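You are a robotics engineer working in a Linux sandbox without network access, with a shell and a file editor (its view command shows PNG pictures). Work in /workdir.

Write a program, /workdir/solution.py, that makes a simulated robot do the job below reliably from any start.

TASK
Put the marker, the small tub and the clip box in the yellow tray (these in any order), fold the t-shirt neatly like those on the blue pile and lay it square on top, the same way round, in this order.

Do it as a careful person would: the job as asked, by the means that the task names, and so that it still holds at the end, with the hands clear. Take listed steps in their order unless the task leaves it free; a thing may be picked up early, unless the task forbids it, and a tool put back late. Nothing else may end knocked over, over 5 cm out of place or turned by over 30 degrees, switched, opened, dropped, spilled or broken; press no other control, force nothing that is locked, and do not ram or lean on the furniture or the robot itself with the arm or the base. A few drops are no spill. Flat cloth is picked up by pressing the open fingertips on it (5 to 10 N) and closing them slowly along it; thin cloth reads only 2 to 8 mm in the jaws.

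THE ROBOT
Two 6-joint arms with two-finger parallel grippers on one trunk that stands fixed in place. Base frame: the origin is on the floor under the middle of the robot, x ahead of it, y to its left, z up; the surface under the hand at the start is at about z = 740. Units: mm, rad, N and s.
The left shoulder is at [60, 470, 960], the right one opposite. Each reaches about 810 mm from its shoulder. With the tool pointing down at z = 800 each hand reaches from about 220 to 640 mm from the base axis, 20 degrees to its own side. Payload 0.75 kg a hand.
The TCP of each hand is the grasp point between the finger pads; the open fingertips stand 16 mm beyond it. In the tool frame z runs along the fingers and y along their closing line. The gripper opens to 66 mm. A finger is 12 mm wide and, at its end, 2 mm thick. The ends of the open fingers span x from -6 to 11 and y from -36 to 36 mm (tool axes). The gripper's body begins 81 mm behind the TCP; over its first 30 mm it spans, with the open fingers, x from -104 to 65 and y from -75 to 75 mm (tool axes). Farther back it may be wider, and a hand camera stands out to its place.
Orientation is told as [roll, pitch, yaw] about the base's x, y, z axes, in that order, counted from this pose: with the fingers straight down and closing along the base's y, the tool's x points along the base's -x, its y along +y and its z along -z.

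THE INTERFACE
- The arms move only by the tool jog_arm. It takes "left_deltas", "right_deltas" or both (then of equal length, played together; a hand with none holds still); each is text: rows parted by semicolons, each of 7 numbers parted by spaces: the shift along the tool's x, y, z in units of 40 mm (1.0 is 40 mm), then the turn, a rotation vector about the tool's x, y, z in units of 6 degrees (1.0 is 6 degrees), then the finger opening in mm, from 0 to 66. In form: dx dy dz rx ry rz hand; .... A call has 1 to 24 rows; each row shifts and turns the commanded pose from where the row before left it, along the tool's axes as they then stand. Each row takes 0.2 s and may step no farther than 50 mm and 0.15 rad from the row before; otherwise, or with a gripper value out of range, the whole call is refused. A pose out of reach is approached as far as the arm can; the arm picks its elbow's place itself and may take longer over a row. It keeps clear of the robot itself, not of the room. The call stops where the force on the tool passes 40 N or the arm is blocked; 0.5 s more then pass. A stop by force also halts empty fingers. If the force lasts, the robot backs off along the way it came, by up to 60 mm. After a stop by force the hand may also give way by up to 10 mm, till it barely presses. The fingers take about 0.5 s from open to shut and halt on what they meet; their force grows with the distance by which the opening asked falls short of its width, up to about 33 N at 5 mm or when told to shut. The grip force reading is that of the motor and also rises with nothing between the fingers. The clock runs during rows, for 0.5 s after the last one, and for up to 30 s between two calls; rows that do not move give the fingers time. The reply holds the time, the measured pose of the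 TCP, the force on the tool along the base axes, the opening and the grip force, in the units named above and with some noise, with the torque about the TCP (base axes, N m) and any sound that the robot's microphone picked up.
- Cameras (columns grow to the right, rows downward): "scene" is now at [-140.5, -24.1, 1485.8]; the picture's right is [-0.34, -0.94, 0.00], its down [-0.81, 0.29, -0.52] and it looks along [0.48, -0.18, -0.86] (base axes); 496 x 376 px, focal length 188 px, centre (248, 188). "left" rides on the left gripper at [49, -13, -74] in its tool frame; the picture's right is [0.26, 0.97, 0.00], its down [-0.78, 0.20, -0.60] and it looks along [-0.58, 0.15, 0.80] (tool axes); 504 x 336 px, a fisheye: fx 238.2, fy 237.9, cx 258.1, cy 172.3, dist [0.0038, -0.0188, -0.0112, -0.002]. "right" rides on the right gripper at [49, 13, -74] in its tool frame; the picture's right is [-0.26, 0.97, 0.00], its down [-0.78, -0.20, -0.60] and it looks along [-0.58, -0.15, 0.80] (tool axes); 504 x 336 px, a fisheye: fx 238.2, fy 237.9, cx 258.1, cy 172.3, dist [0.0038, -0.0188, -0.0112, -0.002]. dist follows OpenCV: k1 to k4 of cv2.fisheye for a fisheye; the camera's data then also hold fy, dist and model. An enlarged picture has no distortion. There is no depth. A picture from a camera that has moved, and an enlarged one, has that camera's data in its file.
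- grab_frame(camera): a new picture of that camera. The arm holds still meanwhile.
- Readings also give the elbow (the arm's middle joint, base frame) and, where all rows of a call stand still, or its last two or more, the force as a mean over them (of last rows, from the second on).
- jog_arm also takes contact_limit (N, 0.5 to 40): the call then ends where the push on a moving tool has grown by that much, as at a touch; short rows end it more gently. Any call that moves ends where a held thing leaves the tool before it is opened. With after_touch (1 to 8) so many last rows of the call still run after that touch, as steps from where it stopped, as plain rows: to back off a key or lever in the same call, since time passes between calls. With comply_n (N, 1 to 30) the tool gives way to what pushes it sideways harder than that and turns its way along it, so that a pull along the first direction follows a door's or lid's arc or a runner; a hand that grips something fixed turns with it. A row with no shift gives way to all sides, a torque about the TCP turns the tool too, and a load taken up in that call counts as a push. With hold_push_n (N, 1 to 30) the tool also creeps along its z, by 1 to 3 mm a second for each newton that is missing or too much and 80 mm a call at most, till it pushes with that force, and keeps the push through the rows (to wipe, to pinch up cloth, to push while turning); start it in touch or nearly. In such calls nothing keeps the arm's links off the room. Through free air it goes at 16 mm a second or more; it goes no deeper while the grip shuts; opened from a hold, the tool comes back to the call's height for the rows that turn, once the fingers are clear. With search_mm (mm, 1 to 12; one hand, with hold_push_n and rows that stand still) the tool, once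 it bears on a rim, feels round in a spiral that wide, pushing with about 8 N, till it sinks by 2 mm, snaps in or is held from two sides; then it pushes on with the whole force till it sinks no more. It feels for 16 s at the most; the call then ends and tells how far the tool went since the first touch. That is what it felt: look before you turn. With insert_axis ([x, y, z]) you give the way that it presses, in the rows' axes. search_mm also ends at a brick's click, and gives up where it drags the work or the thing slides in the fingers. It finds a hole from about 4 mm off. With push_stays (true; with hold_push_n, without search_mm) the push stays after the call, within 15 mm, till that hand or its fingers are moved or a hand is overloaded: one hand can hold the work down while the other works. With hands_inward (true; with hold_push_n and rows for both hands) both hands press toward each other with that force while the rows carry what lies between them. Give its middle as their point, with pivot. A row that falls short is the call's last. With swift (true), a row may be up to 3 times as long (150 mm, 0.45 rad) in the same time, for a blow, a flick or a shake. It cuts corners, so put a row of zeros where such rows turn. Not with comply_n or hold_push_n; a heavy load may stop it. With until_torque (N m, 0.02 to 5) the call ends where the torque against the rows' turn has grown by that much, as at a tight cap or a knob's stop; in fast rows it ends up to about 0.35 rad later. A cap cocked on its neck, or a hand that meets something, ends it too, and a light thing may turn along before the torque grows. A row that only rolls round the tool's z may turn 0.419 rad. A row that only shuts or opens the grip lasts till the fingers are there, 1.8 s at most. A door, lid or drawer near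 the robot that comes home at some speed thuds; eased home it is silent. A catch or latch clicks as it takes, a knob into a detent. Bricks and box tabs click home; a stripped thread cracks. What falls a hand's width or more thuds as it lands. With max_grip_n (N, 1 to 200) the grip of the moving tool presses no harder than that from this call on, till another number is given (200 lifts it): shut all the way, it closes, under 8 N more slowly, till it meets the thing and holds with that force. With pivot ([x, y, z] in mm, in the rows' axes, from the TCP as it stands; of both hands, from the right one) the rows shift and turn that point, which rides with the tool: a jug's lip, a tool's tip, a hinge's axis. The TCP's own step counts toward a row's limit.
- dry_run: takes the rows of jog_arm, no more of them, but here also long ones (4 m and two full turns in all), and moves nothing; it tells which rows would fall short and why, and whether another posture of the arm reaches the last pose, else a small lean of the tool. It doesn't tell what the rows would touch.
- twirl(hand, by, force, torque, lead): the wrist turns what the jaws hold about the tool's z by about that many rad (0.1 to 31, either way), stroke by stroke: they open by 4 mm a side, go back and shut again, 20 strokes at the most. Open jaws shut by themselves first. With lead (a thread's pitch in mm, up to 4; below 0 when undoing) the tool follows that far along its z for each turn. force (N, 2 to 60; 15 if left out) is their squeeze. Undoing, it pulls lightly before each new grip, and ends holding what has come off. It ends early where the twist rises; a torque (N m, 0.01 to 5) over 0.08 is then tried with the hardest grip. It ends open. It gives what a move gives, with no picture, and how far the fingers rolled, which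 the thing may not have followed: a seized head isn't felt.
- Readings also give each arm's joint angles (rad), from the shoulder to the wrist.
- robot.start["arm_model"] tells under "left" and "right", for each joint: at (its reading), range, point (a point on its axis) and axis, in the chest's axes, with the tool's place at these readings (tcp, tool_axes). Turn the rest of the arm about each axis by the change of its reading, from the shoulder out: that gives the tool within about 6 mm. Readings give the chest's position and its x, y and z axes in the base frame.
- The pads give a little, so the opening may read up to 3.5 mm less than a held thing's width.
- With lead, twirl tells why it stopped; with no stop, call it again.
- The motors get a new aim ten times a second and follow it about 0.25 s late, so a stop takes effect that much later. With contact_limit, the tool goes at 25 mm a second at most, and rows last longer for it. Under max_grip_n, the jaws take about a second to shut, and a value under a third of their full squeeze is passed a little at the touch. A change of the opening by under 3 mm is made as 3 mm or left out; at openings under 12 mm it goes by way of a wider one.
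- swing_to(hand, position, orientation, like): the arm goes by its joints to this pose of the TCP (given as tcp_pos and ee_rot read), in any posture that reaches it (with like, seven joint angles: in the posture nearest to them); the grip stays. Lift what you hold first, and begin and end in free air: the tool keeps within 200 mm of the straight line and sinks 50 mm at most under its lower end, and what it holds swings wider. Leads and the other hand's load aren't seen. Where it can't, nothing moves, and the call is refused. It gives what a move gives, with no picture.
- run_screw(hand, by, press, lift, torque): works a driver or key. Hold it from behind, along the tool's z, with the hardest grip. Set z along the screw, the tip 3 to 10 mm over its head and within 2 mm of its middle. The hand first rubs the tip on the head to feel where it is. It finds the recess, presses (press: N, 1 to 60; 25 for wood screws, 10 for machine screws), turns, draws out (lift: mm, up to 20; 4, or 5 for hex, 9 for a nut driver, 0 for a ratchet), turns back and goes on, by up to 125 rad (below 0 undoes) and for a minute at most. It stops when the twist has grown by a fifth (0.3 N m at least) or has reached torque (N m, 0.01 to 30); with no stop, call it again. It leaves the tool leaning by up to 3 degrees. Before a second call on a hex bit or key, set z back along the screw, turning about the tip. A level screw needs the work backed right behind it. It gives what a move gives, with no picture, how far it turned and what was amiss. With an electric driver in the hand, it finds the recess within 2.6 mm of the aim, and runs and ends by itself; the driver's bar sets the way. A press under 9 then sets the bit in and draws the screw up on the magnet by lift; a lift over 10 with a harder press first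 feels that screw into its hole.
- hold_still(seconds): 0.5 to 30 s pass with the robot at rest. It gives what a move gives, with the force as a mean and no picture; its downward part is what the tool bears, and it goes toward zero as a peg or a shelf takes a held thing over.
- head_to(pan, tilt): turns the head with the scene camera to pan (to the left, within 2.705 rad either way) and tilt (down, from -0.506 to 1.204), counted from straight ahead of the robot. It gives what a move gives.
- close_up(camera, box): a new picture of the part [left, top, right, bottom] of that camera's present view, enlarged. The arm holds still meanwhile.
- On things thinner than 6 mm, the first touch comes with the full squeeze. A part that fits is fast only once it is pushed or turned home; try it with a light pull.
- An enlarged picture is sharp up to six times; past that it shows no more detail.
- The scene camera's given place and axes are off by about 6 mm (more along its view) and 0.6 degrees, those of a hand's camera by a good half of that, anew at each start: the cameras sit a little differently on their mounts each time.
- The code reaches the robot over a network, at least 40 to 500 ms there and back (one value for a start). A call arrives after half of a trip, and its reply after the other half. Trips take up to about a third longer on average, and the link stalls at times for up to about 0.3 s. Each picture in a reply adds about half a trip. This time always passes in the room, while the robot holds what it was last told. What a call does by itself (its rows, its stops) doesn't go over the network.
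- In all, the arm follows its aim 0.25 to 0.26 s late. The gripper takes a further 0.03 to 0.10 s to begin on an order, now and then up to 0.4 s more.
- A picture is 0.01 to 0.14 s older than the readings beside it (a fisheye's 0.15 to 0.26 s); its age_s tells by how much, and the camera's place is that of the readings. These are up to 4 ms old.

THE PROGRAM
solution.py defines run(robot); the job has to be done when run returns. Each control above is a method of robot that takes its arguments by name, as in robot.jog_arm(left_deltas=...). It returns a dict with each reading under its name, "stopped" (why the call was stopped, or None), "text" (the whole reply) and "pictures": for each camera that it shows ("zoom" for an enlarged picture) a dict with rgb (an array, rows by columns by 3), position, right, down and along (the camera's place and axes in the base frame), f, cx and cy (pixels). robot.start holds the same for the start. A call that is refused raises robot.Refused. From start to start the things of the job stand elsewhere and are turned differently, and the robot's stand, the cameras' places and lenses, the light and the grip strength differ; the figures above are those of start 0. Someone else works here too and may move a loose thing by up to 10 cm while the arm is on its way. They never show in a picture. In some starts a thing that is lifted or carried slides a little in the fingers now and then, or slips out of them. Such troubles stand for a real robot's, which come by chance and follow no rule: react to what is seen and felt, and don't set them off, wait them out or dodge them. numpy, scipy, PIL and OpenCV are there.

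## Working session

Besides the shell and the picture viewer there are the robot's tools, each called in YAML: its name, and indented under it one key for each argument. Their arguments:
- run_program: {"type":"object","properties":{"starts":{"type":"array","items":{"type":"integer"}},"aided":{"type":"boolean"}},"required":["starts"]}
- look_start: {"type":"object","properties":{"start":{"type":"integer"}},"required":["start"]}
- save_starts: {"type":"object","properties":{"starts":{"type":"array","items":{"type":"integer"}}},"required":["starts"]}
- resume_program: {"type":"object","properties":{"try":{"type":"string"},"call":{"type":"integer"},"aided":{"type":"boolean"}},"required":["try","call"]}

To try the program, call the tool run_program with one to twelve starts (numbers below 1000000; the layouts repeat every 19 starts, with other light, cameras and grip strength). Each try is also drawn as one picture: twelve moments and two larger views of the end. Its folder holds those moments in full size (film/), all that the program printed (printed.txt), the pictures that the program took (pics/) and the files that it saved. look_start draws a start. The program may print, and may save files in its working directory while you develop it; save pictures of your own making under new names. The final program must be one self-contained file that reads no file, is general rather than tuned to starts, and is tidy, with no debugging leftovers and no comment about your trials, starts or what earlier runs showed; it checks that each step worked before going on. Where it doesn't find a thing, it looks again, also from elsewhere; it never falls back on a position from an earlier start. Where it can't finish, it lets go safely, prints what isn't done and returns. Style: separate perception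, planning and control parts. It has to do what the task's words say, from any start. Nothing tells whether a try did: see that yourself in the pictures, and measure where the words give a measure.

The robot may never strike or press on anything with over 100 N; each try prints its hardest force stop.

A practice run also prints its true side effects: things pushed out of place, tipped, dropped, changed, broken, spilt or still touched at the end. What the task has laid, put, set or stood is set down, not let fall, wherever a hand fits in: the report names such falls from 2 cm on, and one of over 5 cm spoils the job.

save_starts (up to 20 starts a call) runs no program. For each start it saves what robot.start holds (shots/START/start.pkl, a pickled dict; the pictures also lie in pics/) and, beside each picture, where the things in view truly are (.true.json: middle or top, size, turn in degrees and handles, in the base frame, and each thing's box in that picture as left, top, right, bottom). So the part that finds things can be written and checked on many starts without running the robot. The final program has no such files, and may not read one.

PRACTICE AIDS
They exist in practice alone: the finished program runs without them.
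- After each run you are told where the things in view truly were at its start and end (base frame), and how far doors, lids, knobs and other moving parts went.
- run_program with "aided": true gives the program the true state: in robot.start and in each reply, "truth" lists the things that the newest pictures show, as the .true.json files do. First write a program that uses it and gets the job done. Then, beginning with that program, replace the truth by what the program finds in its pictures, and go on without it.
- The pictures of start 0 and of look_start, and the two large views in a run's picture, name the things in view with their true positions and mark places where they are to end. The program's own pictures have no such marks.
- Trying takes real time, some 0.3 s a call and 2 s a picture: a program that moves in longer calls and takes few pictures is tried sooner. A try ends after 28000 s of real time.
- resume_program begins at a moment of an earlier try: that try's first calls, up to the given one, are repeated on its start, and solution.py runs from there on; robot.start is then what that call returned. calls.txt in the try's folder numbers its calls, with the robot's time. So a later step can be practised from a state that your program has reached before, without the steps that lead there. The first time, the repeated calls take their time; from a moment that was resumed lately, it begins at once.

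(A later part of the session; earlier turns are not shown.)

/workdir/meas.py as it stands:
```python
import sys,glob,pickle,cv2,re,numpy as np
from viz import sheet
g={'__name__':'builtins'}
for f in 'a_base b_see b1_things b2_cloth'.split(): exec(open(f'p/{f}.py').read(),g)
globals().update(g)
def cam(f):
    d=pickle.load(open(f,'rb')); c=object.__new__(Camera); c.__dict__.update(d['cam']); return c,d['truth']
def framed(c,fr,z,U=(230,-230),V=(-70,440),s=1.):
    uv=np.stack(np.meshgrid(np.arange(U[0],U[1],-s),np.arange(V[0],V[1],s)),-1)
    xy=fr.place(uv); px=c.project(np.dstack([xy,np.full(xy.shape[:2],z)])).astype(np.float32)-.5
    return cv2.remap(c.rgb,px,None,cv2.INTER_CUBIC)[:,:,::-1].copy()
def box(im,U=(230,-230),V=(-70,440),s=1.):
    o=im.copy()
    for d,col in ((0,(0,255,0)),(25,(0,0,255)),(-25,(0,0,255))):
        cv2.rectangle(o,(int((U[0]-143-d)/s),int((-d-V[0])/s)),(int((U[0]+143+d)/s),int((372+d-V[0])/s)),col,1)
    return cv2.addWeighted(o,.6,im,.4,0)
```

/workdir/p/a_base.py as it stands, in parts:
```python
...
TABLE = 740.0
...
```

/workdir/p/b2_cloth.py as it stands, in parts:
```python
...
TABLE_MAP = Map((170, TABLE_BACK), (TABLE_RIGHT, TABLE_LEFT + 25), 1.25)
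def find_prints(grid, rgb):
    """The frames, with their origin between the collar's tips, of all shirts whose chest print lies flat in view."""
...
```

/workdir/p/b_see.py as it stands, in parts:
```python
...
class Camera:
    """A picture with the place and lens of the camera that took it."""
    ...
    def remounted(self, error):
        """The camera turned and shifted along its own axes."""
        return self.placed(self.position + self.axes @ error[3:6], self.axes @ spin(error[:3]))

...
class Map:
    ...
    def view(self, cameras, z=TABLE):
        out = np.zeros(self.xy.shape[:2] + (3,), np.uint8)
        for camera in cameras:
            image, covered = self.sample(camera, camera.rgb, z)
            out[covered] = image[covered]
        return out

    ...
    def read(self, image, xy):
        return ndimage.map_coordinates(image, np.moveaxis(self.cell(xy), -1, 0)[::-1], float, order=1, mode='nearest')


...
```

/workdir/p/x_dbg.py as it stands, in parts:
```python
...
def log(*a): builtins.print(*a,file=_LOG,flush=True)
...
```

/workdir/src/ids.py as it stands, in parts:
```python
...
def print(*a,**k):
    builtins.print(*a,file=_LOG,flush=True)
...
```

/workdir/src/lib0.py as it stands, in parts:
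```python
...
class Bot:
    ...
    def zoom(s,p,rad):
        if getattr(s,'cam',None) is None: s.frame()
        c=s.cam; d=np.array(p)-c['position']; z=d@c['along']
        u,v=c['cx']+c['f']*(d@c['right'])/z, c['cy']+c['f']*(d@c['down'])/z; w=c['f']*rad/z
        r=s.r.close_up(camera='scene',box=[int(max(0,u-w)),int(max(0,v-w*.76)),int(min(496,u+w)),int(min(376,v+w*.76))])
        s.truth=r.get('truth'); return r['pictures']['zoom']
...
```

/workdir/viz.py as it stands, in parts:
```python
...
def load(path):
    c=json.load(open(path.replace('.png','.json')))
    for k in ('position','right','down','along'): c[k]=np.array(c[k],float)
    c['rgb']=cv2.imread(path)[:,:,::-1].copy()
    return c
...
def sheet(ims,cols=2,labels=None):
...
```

run_program:
  starts: [0,2,3,4,6,7,9,10,11,12,13,16]
  aided: true

```text
start 0: the program ran to its end; ended at 416 s after 328 calls; force stops 0; side effects: tee pile was pushed out of place; picture: runs/020_start0/film.png
truly, at the start (base frame, mm): marker middle [644.0, 165.0, 750.0], turned -50.0 degrees; yellow tray top [347.0, 167.0, 744.0], turned -89.0 degrees; small tub middle [491.0, 227.0, 763.0], turned -79.0 degrees; clip box middle [515.0, 84.0, 754.0], turned -105.0 degrees; work t-shirt middle [543.0, -171.0, 757.0], its own corners (two of the hem, then the upper outer ends) [[769.0, -450.0, 742.0], [291.0, -436.0, 742.0], [457.0, 14.0, 743.0], [637.0, -1.0, 741.0]], the middle of its top edge [566.0, -48.0, 776.0], 49% lying open; yellow tray middle [347.0, 167.0, 755.0], turned -89.0 degrees
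truly, at the end (base frame, mm): marker middle [388.0, 170.0, 754.0], turned -90.0 degrees; yellow tray top [345.0, 167.0, 744.0], turned -89.0 degrees; small tub middle [317.0, 216.0, 767.0], turned -92.0 degrees; clip box middle [324.0, 124.0, 758.0], turned -89.0 degrees; work t-shirt middle [458.0, -584.0, 796.0], its own corners (two of the hem, then the upper outer ends) [[597.0, -511.0, 781.0], [522.0, -521.0, 781.0], [526.0, -544.0, 780.0], [542.0, -615.0, 803.0]], the middle of its top edge [633.0, -535.0, 781.0], 27% lying open; folded blue t-shirt middle [488.0, -577.0, 769.0], turned -78.0 degrees; folded blue t-shirt middle [501.0, -567.0, 749.0], turned -81.0 degrees; yellow tray middle [345.0, 167.0, 755.0], turned -89.0 degrees
Not done: the pile is not where it stood (the pile is not to be seen).

start 2: the program ran to its end; ended at 249 s after 208 calls; force stops 0; side effects: work tee on the floor; picture: runs/020_start2/film.png
truly, at the start (base frame, mm): marker middle [660.0, 170.0, 750.0], turned -77.0 degrees; yellow tray top [356.0, 161.0, 744.0], turned -94.0 degrees; small tub middle [513.0, 242.0, 763.0], turned -73.0 degrees; clip box middle [518.0, 136.0, 754.0], turned -93.0 degrees; work t-shirt middle [543.0, -171.0, 757.0], its own corners (two of the hem, then the upper outer ends) [[769.0, -450.0, 742.0], [291.0, -436.0, 742.0], [457.0, 14.0, 743.0], [637.0, -1.0, 741.0]], the middle of its top edge [566.0, -48.0, 776.0], 49% lying open; yellow tray middle [356.0, 161.0, 755.0], turned -94.0 degrees
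truly, at the end (base frame, mm): marker middle [388.0, 159.0, 754.0], turned -97.0 degrees; yellow tray top [351.0, 163.0, 744.0], turned -94.0 degrees; small tub middle [336.0, 213.0, 767.0], turned -89.0 degrees; clip box middle [327.0, 118.0, 758.0], turned -93.0 degrees; work t-shirt middle [206.0, 300.0, 23.0], its own corners (two of the hem, then the upper outer ends) [[288.0, 163.0, 2.0], [296.0, 441.0, 9.0], [193.0, 605.0, 1.0], [264.0, 45.0, 1.0]], the middle of its top edge [241.0, 374.0, 2.0], 30% lying open; yellow tray middle [351.0, 163.0, 755.0], turned -94.0 degrees; folded blue t-shirt middle [550.0, -740.0, 769.0], turned -91.0 degrees; folded blue t-shirt middle [567.0, -739.0, 749.0], turned -94.0 degrees
Not done: the t-shirt is not folded neatly on the pile (the pile is not to be seen).

start 3: the program ran to its end; ended at 281 s after 225 calls; force stops 0; side effects: tee pile was pushed out of place; picture: runs/020_start3/film.png
truly, at the start (base frame, mm): marker middle [569.0, 117.0, 750.0], turned -92.0 degrees; yellow tray top [346.0, 233.0, 744.0], turned -90.0 degrees; small tub middle [494.0, 239.0, 763.0], turned -80.0 degrees; clip box middle [497.0, 126.0, 754.0], turned -131.0 degrees; work t-shirt middle [543.0, -171.0, 757.0], its own corners (two of the hem, then the upper outer ends) [[769.0, -450.0, 742.0], [291.0, -436.0, 742.0], [457.0, 14.0, 743.0], [637.0, -1.0, 741.0]], the middle of its top edge [566.0, -48.0, 776.0], 49% lying open; yellow tray middle [346.0, 233.0, 755.0], turned -90.0 degrees
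truly, at the end (base frame, mm): marker middle [387.0, 231.0, 754.0], turned -92.0 degrees; yellow tray top [344.0, 231.0, 744.0], turned -90.0 degrees; small tub middle [316.0, 282.0, 767.0], turned -86.0 degrees; clip box middle [323.0, 189.0, 758.0], turned -88.0 degrees; work t-shirt middle [515.0, -564.0, 795.0], its own corners (two of the hem, then the upper outer ends) [[618.0, -455.0, 785.0], [577.0, -513.0, 788.0], [566.0, -491.0, 780.0], [614.0, -585.0, 789.0]], the middle of its top edge [697.0, -504.0, 781.0], 28% lying open; folded blue t-shirt middle [550.0, -553.0, 769.0], turned -68.0 degrees; folded blue t-shirt middle [560.0, -552.0, 749.0], turned -71.0 degrees; yellow tray middle [344.0, 231.0, 755.0], turned -90.0 degrees
Not done: the pile is not where it stood (the pile is not to be seen).

start 4: the program ran to its end; ended at 399 s after 278 calls; force stops 0; side effects: tee pile was pushed out of place; picture: runs/020_start4/film.png
truly, at the start (base frame, mm): marker middle [609.0, 145.0, 750.0], turned -73.0 degrees; yellow tray top [362.0, 210.0, 744.0], turned -90.0 degrees; small tub middle [504.0, 238.0, 763.0], turned -73.0 degrees; clip box middle [497.0, 127.0, 754.0], turned -101.0 degrees; work t-shirt middle [543.0, -171.0, 757.0], its own corners (two of the hem, then the upper outer ends) [[769.0, -449.0, 742.0], [292.0, -436.0, 742.0], [457.0, 14.0, 743.0], [637.0, 0.0, 741.0]], the middle of its top edge [566.0, -48.0, 776.0], 49% lying open; yellow tray middle [362.0, 210.0, 755.0], turned -90.0 degrees
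truly, at the end (base frame, mm): marker middle [403.0, 210.0, 754.0], turned -90.0 degrees; yellow tray top [361.0, 209.0, 744.0], turned -90.0 degrees; small tub middle [336.0, 259.0, 767.0], turned -83.0 degrees; clip box middle [338.0, 164.0, 758.0], turned -90.0 degrees; work t-shirt middle [443.0, -271.0, 796.0], its own corners (two of the hem, then the upper outer ends) [[594.0, -181.0, 781.0], [567.0, -259.0, 781.0], [513.0, -238.0, 780.0], [501.0, -319.0, 803.0]], the middle of its top edge [611.0, -244.0, 781.0], 26% lying open; folded blue t-shirt middle [462.0, -271.0, 769.0], turned -81.0 degrees; folded blue t-shirt middle [476.0, -256.0, 749.0], turned -84.0 degrees; yellow tray middle [361.0, 209.0, 755.0], turned -90.0 degrees
Not done: the t-shirt is not folded neatly on the pile (the t-shirt does not lie square on the pile).
Not done: the pile is not where it stood (the pile is not to be seen).

start 6: the program ran to its end; ended at 321 s after 255 calls; force stops 0; side effects: none; picture: runs/020_start6/film.png
truly, at the start (base frame, mm): marker middle [624.0, 192.0, 750.0], turned -71.0 degrees; yellow tray top [365.0, 190.0, 744.0], turned -90.0 degrees; small tub middle [505.0, 253.0, 763.0], turned -78.0 degrees; clip box middle [510.0, 139.0, 754.0], turned -102.0 degrees; work t-shirt middle [543.0, -171.0, 757.0], its own corners (two of the hem, then the upper outer ends) [[769.0, -450.0, 742.0], [291.0, -436.0, 742.0], [457.0, 14.0, 743.0], [637.0, -1.0, 741.0]], the middle of its top edge [566.0, -48.0, 776.0], 49% lying open; yellow tray middle [365.0, 190.0, 755.0], turned -90.0 degrees
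truly, at the end (base frame, mm): marker middle [402.0, 194.0, 754.0], turned -92.0 degrees; yellow tray top [361.0, 192.0, 744.0], turned -91.0 degrees; small tub middle [334.0, 248.0, 767.0], turned -92.0 degrees; clip box middle [337.0, 152.0, 758.0], turned -91.0 degrees; work t-shirt middle [579.0, -753.0, 793.0], its own corners (two of the hem, then the upper outer ends) [[675.0, -703.0, 787.0], [710.0, -749.0, 789.0], [646.0, -694.0, 780.0], [650.0, -781.0, 805.0]], the middle of its top edge [760.0, -715.0, 781.0], 27% lying open; yellow tray middle [361.0, 192.0, 755.0], turned -91.0 degrees; folded blue t-shirt middle [599.0, -747.0, 769.0], turned -76.0 degrees; folded blue t-shirt middle [615.0, -743.0, 749.0], turned -78.0 degrees

start 7: the program ran to its end; ended at 244 s after 214 calls; force stops 0; side effects: work tee on the floor; picture: runs/020_start7/film.png
truly, at the start (base frame, mm): marker middle [575.0, 169.0, 750.0], turned -88.0 degrees; yellow tray top [344.0, 221.0, 744.0], turned -91.0 degrees; small tub middle [502.0, 232.0, 763.0], turned -48.0 degrees; clip box middle [497.0, 105.0, 754.0], turned -74.0 degrees; work t-shirt middle [543.0, -171.0, 757.0], its own corners (two of the hem, then the upper outer ends) [[769.0, -450.0, 742.0], [291.0, -436.0, 742.0], [457.0, 14.0, 743.0], [637.0, -1.0, 741.0]], the middle of its top edge [566.0, -48.0, 776.0], 49% lying open; yellow tray middle [344.0, 221.0, 755.0], turned -91.0 degrees
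truly, at the end (base frame, mm): marker middle [380.0, 223.0, 754.0], turned -90.0 degrees; yellow tray top [344.0, 220.0, 744.0], turned -90.0 degrees; small tub middle [315.0, 268.0, 767.0], turned -55.0 degrees; clip box middle [321.0, 177.0, 758.0], turned -90.0 degrees; work t-shirt middle [155.0, 154.0, 46.0], its own corners (two of the hem, then the upper outer ends) [[153.0, 90.0, 91.0], [325.0, 121.0, 2.0], [270.0, 103.0, 1.0], [-94.0, 132.0, 128.0]], the middle of its top edge [171.0, -41.0, 59.0], 29% lying open; folded blue t-shirt middle [534.0, -762.0, 769.0], turned -97.0 degrees; folded blue t-shirt middle [550.0, -763.0, 749.0], turned -100.0 degrees
Not done: the t-shirt is not folded neatly on the pile (the pile is not to be seen).

start 9: the program ran to its end; ended at 336 s after 256 calls; force stops 0; side effects: tee pile was pushed out of place; picture: runs/020_start9/film.png
truly, at the start (base frame, mm): marker middle [611.0, 139.0, 750.0], turned -60.0 degrees; yellow tray top [363.0, 180.0, 744.0], turned -95.0 degrees; small tub middle [508.0, 205.0, 763.0], turned -96.0 degrees; clip box middle [517.0, 125.0, 754.0], turned -87.0 degrees; work t-shirt middle [543.0, -171.0, 757.0], its own corners (two of the hem, then the upper outer ends) [[769.0, -450.0, 742.0], [291.0, -436.0, 742.0], [457.0, 14.0, 743.0], [637.0, -1.0, 741.0]], the middle of its top edge [566.0, -48.0, 776.0], 49% lying open; yellow tray middle [363.0, 180.0, 755.0], turned -95.0 degrees
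truly, at the end (base frame, mm): marker middle [396.0, 177.0, 754.0], turned -94.0 degrees; yellow tray top [358.0, 183.0, 744.0], turned -95.0 degrees; small tub middle [337.0, 233.0, 767.0], turned -102.0 degrees; clip box middle [331.0, 143.0, 758.0], turned -94.0 degrees; work t-shirt middle [411.0, -269.0, 793.0], its own corners (two of the hem, then the upper outer ends) [[550.0, -130.0, 785.0], [452.0, -212.0, 785.0], [496.0, -233.0, 783.0], [486.0, -315.0, 795.0]], the middle of its top edge [597.0, -224.0, 781.0], 28% lying open; folded blue t-shirt middle [444.0, -266.0, 769.0], turned -77.0 degrees; folded blue t-shirt middle [457.0, -255.0, 749.0], turned -79.0 degrees; yellow tray middle [358.0, 183.0, 755.0], turned -95.0 degrees
Not done: the pile is not where it stood (the pile is not to be seen).

start 10: the program ran to its end; ended at 214 s after 156 calls; force stops 0; side effects: none; picture: runs/020_start10/film.png
truly, at the start (base frame, mm): marker middle [663.0, 112.0, 750.0], turned -53.0 degrees; yellow tray top [344.0, 156.0, 744.0], turned -88.0 degrees; small tub middle [493.0, 211.0, 763.0], turned -82.0 degrees; clip box middle [498.0, 64.0, 754.0], turned -114.0 degrees; work t-shirt middle [543.0, -171.0, 757.0], its own corners (two of the hem, then the upper outer ends) [[769.0, -449.0, 742.0], [292.0, -436.0, 742.0], [457.0, 14.0, 743.0], [637.0, 0.0, 741.0]], the middle of its top edge [566.0, -48.0, 776.0], 49% lying open; yellow tray middle [344.0, 156.0, 755.0], turned -88.0 degrees
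truly, at the end (base frame, mm): marker middle [386.0, 162.0, 754.0], turned -90.0 degrees; yellow tray top [347.0, 155.0, 744.0], turned -88.0 degrees; small tub middle [316.0, 208.0, 767.0], turned -96.0 degrees; clip box middle [329.0, 108.0, 758.0], turned -88.0 degrees; work t-shirt middle [501.0, -318.0, 772.0], its own corners (two of the hem, then the upper outer ends) [[556.0, -427.0, 751.0], [477.0, -347.0, 804.0], [527.0, -271.0, 746.0], [536.0, -409.0, 741.0]], the middle of its top edge [529.0, -307.0, 741.0], 14% lying open; yellow tray middle [347.0, 155.0, 755.0], turned -88.0 degrees; folded blue t-shirt middle [612.0, -734.0, 769.0], turned -100.0 degrees; folded blue t-shirt middle [628.0, -732.0, 749.0], turned -103.0 degrees
Not done: the t-shirt is not folded neatly on the pile (a place on the cloth is out of reach).

start 11: the program ran to its end; ended at 352 s after 226 calls; force stops 0; side effects: tee pile was pushed out of place; picture: runs/020_start11/film.png
truly, at the start (base frame, mm): marker middle [647.0, 130.0, 750.0], turned -104.0 degrees; yellow tray top [355.0, 179.0, 744.0], turned -95.0 degrees; small tub middle [510.0, 251.0, 763.0], turned -66.0 degrees; clip box middle [512.0, 145.0, 754.0], turned -102.0 degrees; work t-shirt middle [543.0, -171.0, 757.0], its own corners (two of the hem, then the upper outer ends) [[769.0, -449.0, 742.0], [292.0, -436.0, 742.0], [457.0, 14.0, 743.0], [637.0, 0.0, 741.0]], the middle of its top edge [566.0, -48.0, 776.0], 49% lying open; yellow tray middle [355.0, 179.0, 755.0], turned -95.0 degrees
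truly, at the end (base frame, mm): marker middle [391.0, 176.0, 754.0], turned -95.0 degrees; yellow tray top [352.0, 179.0, 744.0], turned -95.0 degrees; small tub middle [328.0, 232.0, 767.0], turned -81.0 degrees; clip box middle [325.0, 137.0, 758.0], turned -95.0 degrees; work t-shirt middle [413.0, -271.0, 794.0], its own corners (two of the hem, then the upper outer ends) [[484.0, -171.0, 792.0], [394.0, -220.0, 781.0], [483.0, -193.0, 780.0], [455.0, -119.0, 785.0]], the middle of its top edge [595.0, -201.0, 781.0], 28% lying open; folded blue t-shirt middle [442.0, -264.0, 769.0], turned -67.0 degrees; folded blue t-shirt middle [452.0, -262.0, 749.0], turned -70.0 degrees; yellow tray middle [352.0, 179.0, 755.0], turned -95.0 degrees
Not done: the pile is not where it stood (the pile is not to be seen).

start 12: the program ran to its end; ended at 443 s after 255 calls; force stops 1, the hardest at 40 N; side effects: none; picture: runs/020_start12/film.png
truly, at the start (base frame, mm): marker middle [583.0, 180.0, 750.0], turned -80.0 degrees; yellow tray top [341.0, 148.0, 744.0], turned -90.0 degrees; small tub middle [494.0, 215.0, 763.0], turned -68.0 degrees; clip box middle [510.0, 115.0, 754.0], turned -120.0 degrees; work t-shirt middle [543.0, -171.0, 757.0], its own corners (two of the hem, then the upper outer ends) [[769.0, -450.0, 742.0], [291.0, -436.0, 742.0], [457.0, 14.0, 743.0], [637.0, -1.0, 741.0]], the middle of its top edge [566.0, -48.0, 776.0], 49% lying open; yellow tray middle [341.0, 148.0, 755.0], turned -90.0 degrees
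truly, at the end (base frame, mm): marker middle [366.0, 146.0, 754.0], turned -91.0 degrees; yellow tray top [327.0, 150.0, 744.0], turned -91.0 degrees; small tub middle [302.0, 199.0, 767.0], turned -83.0 degrees; clip box middle [302.0, 102.0, 758.0], turned -91.0 degrees; work t-shirt middle [587.0, -725.0, 792.0], its own corners (two of the hem, then the upper outer ends) [[723.0, -672.0, 781.0], [749.0, -794.0, 780.0], [671.0, -710.0, 788.0], [691.0, -663.0, 780.0]], the middle of its top edge [756.0, -716.0, 781.0], 28% lying open; yellow tray middle [327.0, 150.0, 755.0], turned -91.0 degrees; folded blue t-shirt middle [604.0, -744.0, 769.0], turned -88.0 degrees; folded blue t-shirt middle [619.0, -736.0, 749.0], turned -89.0 degrees

start 13: the program ran to its end; ended at 367 s after 277 calls; force stops 0; side effects: none; picture: runs/020_start13/film.png
truly, at the start (base frame, mm): marker middle [650.0, 169.0, 750.0], turned -111.0 degrees; yellow tray top [356.0, 181.0, 744.0], turned -93.0 degrees; small tub middle [513.0, 242.0, 763.0], turned -96.0 degrees; clip box middle [493.0, 75.0, 754.0], turned -129.0 degrees; work t-shirt middle [543.0, -171.0, 757.0], its own corners (two of the hem, then the upper outer ends) [[769.0, -450.0, 742.0], [291.0, -436.0, 742.0], [457.0, 14.0, 743.0], [637.0, -1.0, 741.0]], the middle of its top edge [566.0, -48.0, 776.0], 49% lying open; yellow tray middle [356.0, 181.0, 755.0], turned -93.0 degrees
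truly, at the end (base frame, mm): marker middle [396.0, 181.0, 754.0], turned -92.0 degrees; yellow tray top [354.0, 182.0, 744.0], turned -92.0 degrees; small tub middle [331.0, 233.0, 767.0], turned -108.0 degrees; clip box middle [330.0, 138.0, 758.0], turned -92.0 degrees; work t-shirt middle [485.0, -733.0, 795.0], its own corners (two of the hem, then the upper outer ends) [[632.0, -625.0, 781.0], [581.0, -718.0, 781.0], [524.0, -695.0, 780.0], [566.0, -622.0, 792.0]], the middle of its top edge [658.0, -700.0, 781.0], 27% lying open; yellow tray middle [354.0, 182.0, 755.0], turned -92.0 degrees; folded blue t-shirt middle [517.0, -727.0, 769.0], turned -77.0 degrees; folded blue t-shirt middle [533.0, -722.0, 749.0], turned -79.0 degrees

start 16: the program ran to its end; ended at 386 s after 270 calls; force stops 0; side effects: none; picture: runs/020_start16/film.png
truly, at the start (base frame, mm): marker middle [680.0, 152.0, 750.0], turned -58.0 degrees; yellow tray top [363.0, 206.0, 744.0], turned -96.0 degrees; small tub middle [499.0, 218.0, 763.0], turned -67.0 degrees; clip box middle [495.0, 97.0, 754.0], turned -104.0 degrees; work t-shirt middle [543.0, -171.0, 757.0], its own corners (two of the hem, then the upper outer ends) [[769.0, -450.0, 742.0], [291.0, -436.0, 742.0], [457.0, 14.0, 743.0], [637.0, -1.0, 741.0]], the middle of its top edge [566.0, -48.0, 776.0], 49% lying open; yellow tray middle [363.0, 206.0, 755.0], turned -96.0 degrees
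truly, at the end (base frame, mm): marker middle [408.0, 209.0, 754.0], turned -99.0 degrees; yellow tray top [370.0, 208.0, 744.0], turned -98.0 degrees; small tub middle [351.0, 268.0, 767.0], turned -74.0 degrees; clip box middle [343.0, 171.0, 758.0], turned -98.0 degrees; work t-shirt middle [564.0, -745.0, 793.0], its own corners (two of the hem, then the upper outer ends) [[693.0, -666.0, 781.0], [681.0, -714.0, 781.0], [608.0, -661.0, 781.0], [636.0, -788.0, 799.0]], the middle of its top edge [744.0, -691.0, 782.0], 27% lying open; yellow tray middle [370.0, 208.0, 755.0], turned -98.0 degrees; folded blue t-shirt middle [588.0, -735.0, 769.0], turned -73.0 degrees; folded blue t-shirt middle [600.0, -730.0, 749.0], turned -76.0 degrees
```

```bash
cd /workdir; for s in 0 2 3 4 6 7 9 10 11 12 13 16; do echo "=== $s"; grep -E '^(VARIANT|!!|LAID|=> (shake_out|see_folded|pinch)|END)' runs/020_start$s/log.txt | cut -c1-170; done
```

```text
=== 0
VARIANT 350 108
=> pinch {left:([420.  -18.8], -30.0), right:([ 328.8 -403.8], -30.0)}
=> shake_out F(439,463;94.0)
=> pinch {left:([643.5 118.3], -1.0), right:([273.3 108.1], 9.0)}
=> see_folded (F(235,217;182.4), 365.0)
=> see_folded (F(235,219;182.2), 366.0)
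=> pinch {left:([573.6 108.5], -177.8), right:([347.8 100. ], 14.2)}
LAID F(608,-170;-9.7) print in pile frame [27.8 -4.6] 4.2
!! Pile find Failure('the pile is not to be seen')
!! Pile put_back Failure('the pile is not to be seen')
END 1713
=== 2
VARIANT 358 120
=> pinch {left:([420. -15.], -50.0), right:([ 325.  -402.5], -30.0)}
=> shake_out F(431,449;92.7)
=> pinch {left:([628.   91.8], -2.3), right:([257.7  90.2], 2.7)}
=> see_folded (F(233,223;180.9), 372.0)
!! Pile find Failure('the pile is not to be seen')
END 995
=== 3
VARIANT 366 135
=> pinch {left:([422.5 -16.2], -35.0), right:([ 330.  -398.8], -30.0)}
=> shake_out F(462,459;91.9)
=> pinch {left:([653.8  91.2], -13.1), right:([283.5  95.1], 1.9)}
=> see_folded (F(204,195;185.3), 400.0)
=> see_folded (F(204,200;184.7), 400.0)
=> pinch {left:([580.8 107.2], -175.3), right:([348.6  88.3], 16.7)}
LAID F(617,-210;-17.5) print in pile frame [-10.9 -13.5] -5.4
!! Pile find Failure('the pile is not to be seen')
!! Pile put_back Failure('the pile is not to be seen')
END 1592
=== 4
VARIANT 350 108
=> pinch {left:([422.5 -18.8], -35.0), right:([ 330.  -402.5], -30.0)}
=> shake_out F(421,448;97.3)
=> pinch {left:([644.6 115.5], 2.3), right:([275.5  84.5], 7.3)}
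=> see_folded (F(239,216;182.3), 370.0)
=> see_folded (F(239,216;182.3), 370.0)
=> pinch {left:([581.6 106.6], -177.7), right:([351.8  97.6], 14.3)}
!! Folding lay_on_pile Failure('the t-shirt does not lie square on the pile')
!! Pile find Failure('the pile is not to be seen')
!! Pile put_back Failure('the pile is not to be seen')
END 1693
=== 6
VARIANT 358 120
=> pinch {left:([421.2 -18.8], -35.0), right:([ 328.8 -401.2], -15.0)}
=> shake_out F(366,411;100.4)
=> pinch {left:([609.5  83.6], 0.4), right:([242.7  32.4], 10.4)}
=> see_folded (F(225,225;179.0), 382.0)
=> see_folded (F(225,227;178.6), 382.0)
=> pinch {left:([571.9  95.3], -181.4), right:([342.  100.8], 10.6)}
LAID F(619,-186;-10.2) print in pile frame [  1.4 -15.9] 1.9
END 1691
=== 7
VARIANT 366 135
=> pinch {left:([420.  -17.5], -30.0), right:([ 330.  -402.5], -30.0)}
=> shake_out F(416,458;96.8)
=> pinch {left:([638.8 107.3], 1.8), right:([269.5  79.6], 6.8)}
=> see_folded (F(199,149;188.9), 404.0)
!! Pile find Failure('the pile is not to be seen')
END 1047
=== 9
VARIANT 350 108
=> pinch {left:([421.2 -18.8], -30.0), right:([ 332.5 -403.8], -30.0)}
=> shake_out F(425,452;95.9)
=> pinch {left:([640.5 114.6], 0.9), right:([270.8  92.8], 5.9)}
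=> see_folded (F(217,188;187.1), 387.0)
=> see_folded (F(217,189;186.9), 387.0)
=> pinch {left:([584.  109.5], -173.1), right:([338.8  79.8], 18.9)}
LAID F(624,-171;-6.6) print in pile frame [ 15.4 -12.9] 3.1
!! Pile find Failure('the pile is not to be seen')
!! Pile put_back Failure('the pile is not to be seen')
END 1614
=== 10
VARIANT 358 120
=> pinch {left:([420.  -17.5], -35.0), right:([ 327.5 -401.2], -15.0)}
!! Folding shake_out Mishap('the t-shirt is not in both hands')
!! Folding shake_out Failure('a place on the cloth is out of reach')
END 635
=== 11
VARIANT 366 135
=> pinch {left:([422.5 -18.8], -40.0), right:([ 333.8 -402.5], -25.0)}
=> shake_out F(398,445;98.3)
=> pinch {left:([630.4 101.1], -1.7), right:([262.   63.6], 8.3)}
=> see_folded (F(201,170;188.5), 398.0)
=> see_folded (F(199,178;186.7), 399.0)
=> pinch {left:([577.9  98.8], -173.3), right:([347.5  71.5], 18.7)}
LAID F(634,-186;-12.4) print in pile frame [ -7.4 -24.3] -4.4
!! Pile find Failure('the pile is not to be seen')
!! Pile put_back Failure('the pile is not to be seen')
END 1670
=== 12
VARIANT 350 108
=> pinch {left:([420.  -18.8], -50.0), right:([ 328.8 -403.8], -15.0)}
=> shake_out F(358,401;102.5)
=> pinch {left:([611.   90.2], 2.5), right:([246.3  25.6], 12.5)}
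=> see_folded (F(239,201;183.9), 371.0)
=> see_folded (F(238,202;183.7), 371.0)
=> pinch {left:([584.7 101.3], -176.3), right:([354.2  86.3], 15.7)}
LAID F(613,-158;-5.5) print in pile frame [32.1  1.7] 4.7
END 1964
=== 13
VARIANT 358 120
=> pinch {left:([422.5 -18.8], -40.0), right:([ 331.2 -405. ], -25.0)}
=> shake_out F(394,435;96.8)
=> pinch {left:([615.8  93.2], 1.8), right:([246.5  65.5], 6.8)}
=> see_folded (F(239,188;187.4), 371.0)
=> see_folded (F(239,189;187.0), 370.0)
=> pinch {left:([589.2 108. ], -173.0), right:([372.8  81.6], 19.0)}
LAID F(598,-196;-16.9) print in pile frame [-12.6   6.2] -5.6
END 1786
=== 16
VARIANT 366 135
=> pinch {left:([420. -15.], -40.0), right:([ 328.8 -401.2], -15.0)}
=> shake_out F(424,451;93.9)
=> pinch {left:([629.3  89.5], -1.1), right:([259.   80.5], 3.9)}
=> see_folded (F(229,218;182.8), 376.0)
=> see_folded (F(229,218;182.8), 376.0)
=> pinch {left:([578.4 112.1], -177.2), right:([369.6 102. ], 14.8)}
LAID F(613,-195;-11.7) print in pile frame [-5.  -9.7] 0.7
END 1785
```

```bash
cd /workdir; python3 ms.py 020 top 5 tmp/a.png 2,7,10,4; ls runs/020_start2
```

```text
calls.txt
film
film.png
log.txt
m01_cal.pkl
m02_pile.pkl
m03_see.pkl
m04_top.png
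m05_see.pkl
m06_top.png
m07_see.pkl
m08_top.png
m09_pile.pkl
pics
printed.txt
solution.py
```

View /workdir/tmp/a.png

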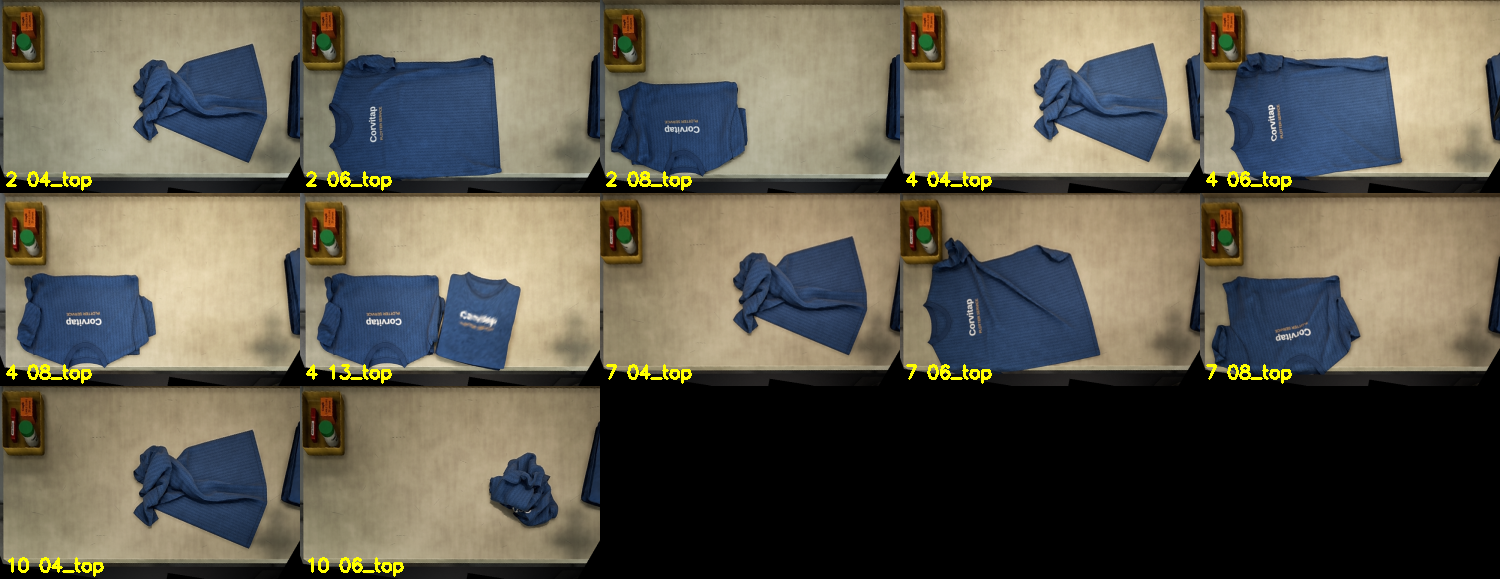

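```bash
cd /workdir; awk '/=> fold_across/{f=1} f' runs/020_start2/log.txt | cut -c1-220 | head -30; echo; awk '/## Folding.shake_out/{f=1} f' runs/020_start10/log.txt | cut -c1-250 | head -40
```

```text
=> fold_across None
## Pile.find () call 183 t 223.2 real 841
  #184 t=225.4 r=842 n=3 {'swift': True} R[ 131. -716. 1050.] e[  1.   4. -20.] a[ 2. -1.  1.] F[-1.  3. -3.] w22.1 
  #185 t=226.7 r=844 n=3 {'swift': True} L[ 130.  714. 1061.] e[ 0. -6. -9.] a[-1.  0. -1.] F[-1. -3. -3.] w22.4 
!! Pile find Failure('the pile is not to be seen')
## Folding.put_down () call 189 t 226.7 real 846
=> put_down None
  #190 t=229.5 r=848 n=3 {'swift': True} L[329. 487. 972.] e[-11.   7.  -8.] a[-0.  1.  1.] F[-4. -1. -1.] w22.4 R[ 327. -486.  967.] e[-13.  -6. -13.] a[ 2.  0. -1.] F[-3.  2. -1.] w22.1 
## Pile.put_back () call 190 t 229.5 real 848
## Pile.find ([ 546.6 -739. ]) call 190 t 229.5 real 848
  #191 t=230.8 r=850 n=3 {'swift': True} R[ 136. -715. 1061.] e[ 6.  5. -9.] a[ 2. -1.  1.] F[-1.  3. -2.] w22.1 
=> find F(547,-739;-1.5)
PILE []
=> put_back None
## Tidying.slide (F(355,162;-4.1)) call 192 t 230.8 real 851
## Tidying.find (tray) call 192 t 230.8 real 851
=> find F(770,457;89.7)
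## Tidying.find (tray, [769.6 456.7], 250) call 193 t 230.8 real 852
=> find F(770,457;89.8)
  #195 t=233.8 r=855 n=5 {'swift': True} L[659. 461. 866.] e[-3.  3. -4.] a[-0.  1. -0.] F[-11.   1.  -1.] w30.2 
  #196 t=234.8 r=856 n=2 {} L[659. 460. 799.] e[-3.  2. -1.] a[-0.  1.  0.] F[-6. -0.  0.] w30.2 
  #197 t=235.7 r=857 n=1 {} L[662. 457. 794.] e[ 0. -1. -6.] a[0. 0. 0.] F[6. 0. 2.] w30.2 
  #198 t=236.6 r=859 n=1 {} L[660. 456. 790.] e[ -2.  -1. -10.] a[0. 1. 0.] F[ 8. -0. -1.] w30.2 
  #199 t=237.9 r=861 n=3 {} L[656. 457. 742.] e[ -6.  -1. -10.] a[ 0.  1. -0.] F[ 9. -0.  1.] w30.0 
  #200 t=239.0 r=862 n=1 {'max_grip_n': 200} L[658. 457. 744.] e[-5. -1. -8.] a[0. 1. 0.] F[ 7. -0.  0.] w3.1 
  #201 t=242.7 r=912 n=15 {} L[361. 279. 750.] e[-2.  8. -4.] a[1. 1. 0.] F[ 4. -3. -6.] w2.5 
  #202 t=243.6 r=942 n=1 {} L[359. 271. 751.] e[-4.  1. -3.] a[ 1.  0. -0.] F[ 0. -1. -5.] w2.5 
  #203 t=245.0 r=954 n=2 {} L[360. 269. 754.] e[-3. -1.  0.] a[ 0. -0. -0.] F[ 2. -0. -2.] w16.5 
  #204 t=246.5 r=967 n=4 {} L[363. 267. 878.] e[ 0. -3. -2.] a[ 0. -0. -1.] F[-1.  1. -3.] w16.5 
  #205 t=247.9 r=981 n=3 {'swift': True} L[342. 466. 986.] e[  2. -14.   6.] a[-1. -0. -1.] F[ 0. -0. -3.] w16.5 R[ 340. -481.  985.] e[-0. -1.  5.] a[ 2.  1. -0.] F[-3.  0. -2.] w22.1 

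## Folding.shake_out () call 117 t 151.0 real 151
## Folding.see (4) call 117 t 151.0 real 151
=> see (<<run_path>.Cloth object at 0x7f7facff6660>, None)
## Folding.pinch ({left:([420.  -17.5], -35.0), right:([ 327.5 -401.2], -15.0)}, {left:1.5, right:1.5}) call 119 t 151.0 real 153
  #120 t=156.1 r=154 n=6 {'swift': True} L[425. -11. 864.] e[ 5.  6. -6.] a[ 1. -1.  1.] F[-5.  8. -1.] w56.2 R[ 327. -403.  871.] e[-1. -2.  1.] a[-0.  0.  0.] F[ 1. -0.  2.] w55.9 
  #121 t=157.3 r=155 n=2 {} L[425. -15. 776.] e[5. 3. 1.] a[ 1. -1.  1.] F[ 0. -1.  3.] w56.2 R[ 326. -403.  776.] e[-1. -2.  1.] a[-0.  0.  0.] F[1. 0. 2.] w55.9 
  #122 t=158.4 r=160 n=1 {} L[420. -15. 767.] e[ 0.  3. -8.] a[ 1. -0.  0.] F[ 4. -4. -0.] w56.2 
  #123 t=159.4 r=165 n=1 {} L[417. -16. 765.] e[ -3.   2. -10.] a[ 0.  0. -0.] F[-1.  1. -0.] w56.2 
  #124 t=160.7 r=173 n=2 {} L[420. -20. 752.] e[-0. -3. 10.] a[-1. -0. -0.] F[0. 0. 1.] w56.2 R[ 327. -402.  744.] e[-0. -1.  2.] a[ 0.  0. -0.] F[-1. -1.  9.] w55.9 
  #125 t=162.2 r=186 n=3 {'hold_push_n': 10, 'insert_axis': [0.008726535493965043, 6.7422714620641744e-18, 0.9999619225589621]} L[421. -22. 745.] e[ 1. -4.  3.] a[-1. -0. -0.] F[-5.  6.  7.] w55.9 R[ 327. -402.  743.] e[-0. -1.  1.] a[ 0.  0. -0.] F[
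  #126 t=168.3 r=261 n=2 {'max_grip_n': 200, 'hold_push_n': 10, 'insert_axis': [0.008726535493965043, 6.7422714620641744e-18, 0.9999619225589621]} L[421. -29. 745.] e[ 0. -7. -0.] a[-2. -1. -1.] F[ 1. -4. 13.] w7.8 R[ 327. -402.  743.] e[ 0.  0. -0.]
  #127 t=169.9 r=282 n=4 {} L[416. -18. 767.] e[ -5.  11. -33.] a[ 1.  1. -0.] F[ 2. -4. -2.] w7.4 R[ 319. -404.  786.] e[ -8.  -2. -12.] a[-0.  2. -0.] F[-0.  0. -4.] w4.1 
=> pinch {left:([420.  -17.5], -35.0), right:([ 327.5 -401.2], -15.0)}
  #130 t=175.7 r=385 n=10 {'swift': True} L[ 492.  176. 1406.] e[0. 0. 0.] a[0. 0. 0.] F[ 2. -1.  3.] w0.0 R[ 497. -342. 1407.] e[0. 0. 0.] a[0. 0. 0.] F[1. 1. 0.] w4.1 stopped in row 10 (left hand): the held thing left the tool; the commanded pose i
!! Folding shake_out Mishap('the t-shirt is not in both hands')
## Folding.put_down () call 130 t 175.7 real 385
  #131 t=176.9 r=402 n=1 {} L[ 493.  175. 1405.] e[ 1. -0. -1.] a[ 0.  0. -0.] F[ 1. -2.  4.] w40.0 
  #132 t=178.0 r=411 n=1 {} L[ 490.  177. 1412.] e[-3.  2.  6.] a[-0. -0. -0.] F[-5.  4. -7.] w40.0 
  #133 t=179.1 r=420 n=1 {} R[ 506. -340. 1399.] e[ 9.  3. -9.] a[-0.  2.  0.] F[6. 2. 7.] w4.1 
  #134 t=184.1 r=521 n=21 {} R[ 497. -342.  798.] e[0. 0. 9.] a[ 0. -0.  0.] F[-4. -1.  2.] w4.1 
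  #135 t=186.5 r=565 n=2 {} R[ 498. -343.  797.] e[ 1. -0.  8.] a[ 0. -0.  0.] F[-2. -0.  0.] w40.0 
  #136 t=187.9 r=586 n=3 {} R[ 497. -341.  923.] e[-0.  1. -6.] a[-0.  1.  0.] F[ 4.  1. -0.] w40.0 
=> put_down None
## Folding.shake_out () call 136 t 187.9 real 586
## Folding.see (4) call 136 t 187.9 real 586
  #137 t=190.0 r=599 n=5 {'swift': True} L[340. 481. 985.] e[-0.  1.  5.] a[-1. -1.  0.] F[0. 0. 2.] w40.0 R[ 340. -474.  981.] e[-0.  6.  1.] a[ 1. -1.  0.] F[-3. -0. -1.] w40.0 
=> see (<<run_path>.Cloth object at 0x7f7fac114050>, None)
!! Folding shake_out Failure('a place on the cloth is out of reach')
## Folding.put_down () call 139 t 190.0 real 602
=> put_down None
## Pile.put_back () call 139 t 190.0 real 602
## Pile.find ([ 609.  -731.9]) call 139 t 190.0 real 602
  #140 t=193.0 r=604 n=3 {'swift': True} R[ 135. -708. 1064.] e[ 5. 12. -6.] a[ 1. -1.  1.] F[-2.  2. -2.] w40.0 
=> find F(609,-732;-10.3)
PILE []
=> put_back None
## Tidying.slide (F(352,157;2.1)) call 141 t 193.0 real 604
## Tidying.find (tray) call 141 t 193.0 real 604
=> find F(775,458;89.8)
## Tidying.find (tray, [774.6 457.6], 250) call 142 t 193.0 real 606
```

View /workdir/runs/020_start2/film.png

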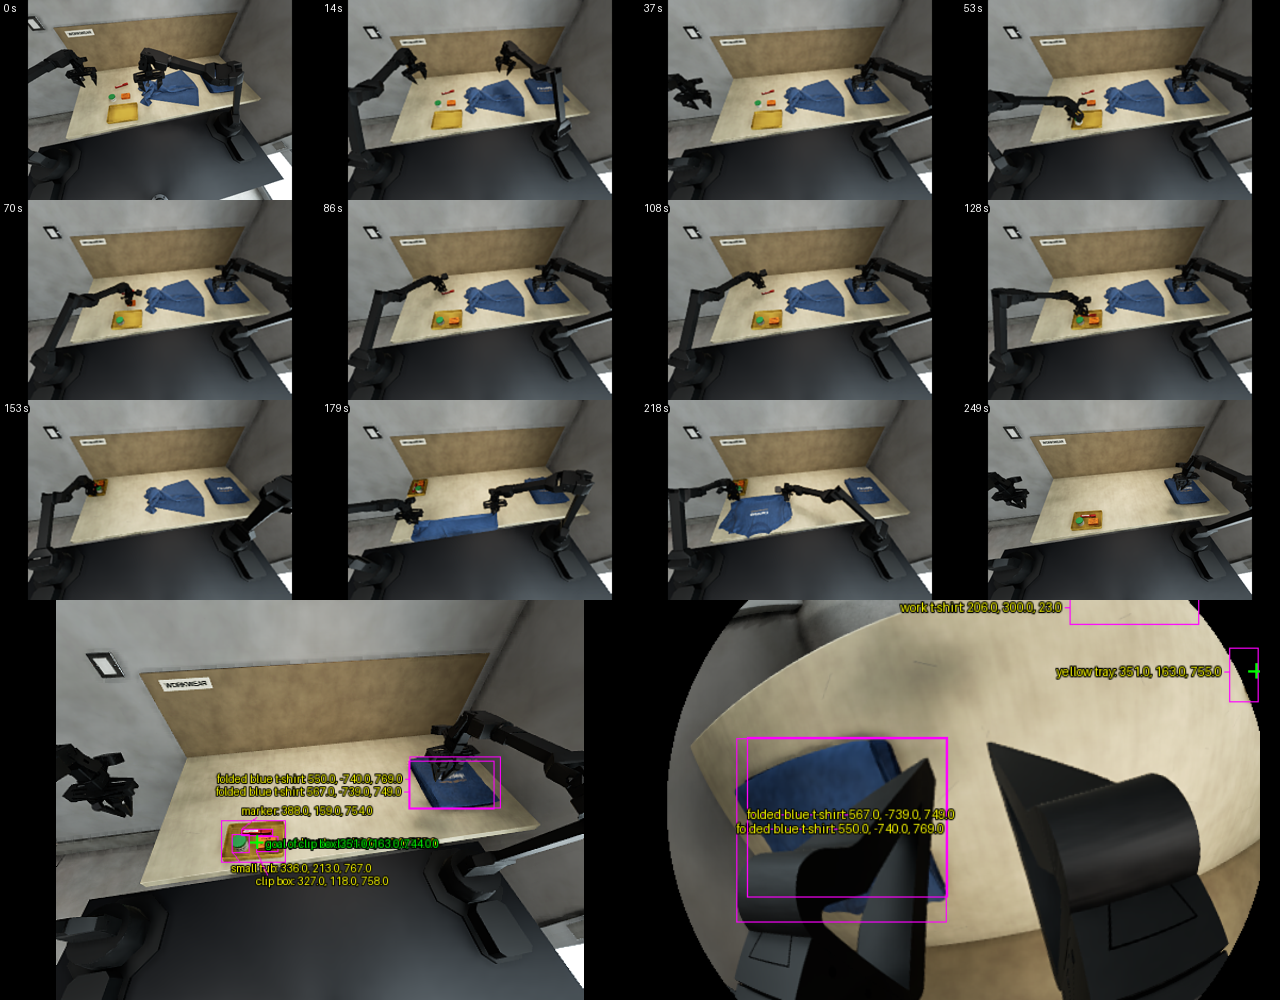

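```bash
cd /workdir; cat > tmp/t_pile.py <<'E'
import sys; sys.path.insert(0,'.')
from meas import *
from viz import load
def cams(d,idx):
    cal=pickle.load(open(glob.glob(d+'/m01_cal.pkl')[0],'rb'))
    return [Camera(load(f'{d}/pics/{i:03d}_zoom.png')).remounted(cal[0]) for i in idx]
ims=[];lab=[]
for s in (2,7,0,3,4,9,11):
    d=f'runs/020_start{s}'
    L=open(d+'/log.txt').read().split('\n')
    i=[k for k,l in enumerate(L) if l.startswith('!! Pile find')][0]
    n=int(re.findall(r'call (\d+)',[l for l in L[i:] if 'call' in l][0])[0])
    fs=[int(f.split('/')[-1][:3]) for f in sorted(glob.glob(d+'/pics/*zoom.png'))]
    idx=[f for f in fs if f<=n][-5:]
    print(s,n,idx)
    C=cams(d,idx)
    for cs in (C[:1],C[1:]):
        rgb=TABLE_MAP.view(cs,TABLE+(34 if s in(2,7,4) else 59))
        print('  ',[(f.origin.round(),round(f.angle)) for f in find_prints(TABLE_MAP,rgb)])
        ims.append(cv2.resize(rgb[100:560,440:1200,::-1],None,fx=.5,fy=.5,interpolation=cv2.INTER_AREA)); lab.append(str(s))
cv2.imwrite('tmp/a.png',sheet(ims,4,lab))
E
python3 tmp/t_pile.py
```

```text
2 189 [166, 167, 168, 169, 189]
   []
   []
7 190 [156, 168, 169, 170, 171]
   []
   []
0 312 [289, 290, 304, 305, 306]
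   []
   [(array([203., 199.]), -177), (array([ 579., -190.]), -14)]
3 207 [179, 180, 194, 195, 196]
   [(array([ 750., -664.]), 9)]
   [(array([ 587., -192.]), -12)]
4 261 [235, 236, 247, 260, 261]
   [(array([ 740., -710.]), 8)]
   [(array([ 607., -187.]), -11)]
9 239 [222, 223, 237, 238, 239]
   [(array([ 689., -747.]), -17)]
   [(array([ 591., -177.]), -9), (array([182., 176.]), -173)]
11 209 [191, 192, 206, 207, 208]
   [(array([ 791., -689.]), 2)]
   [(array([ 592., -171.]), -8), (array([158., 156.]), -171)]
```

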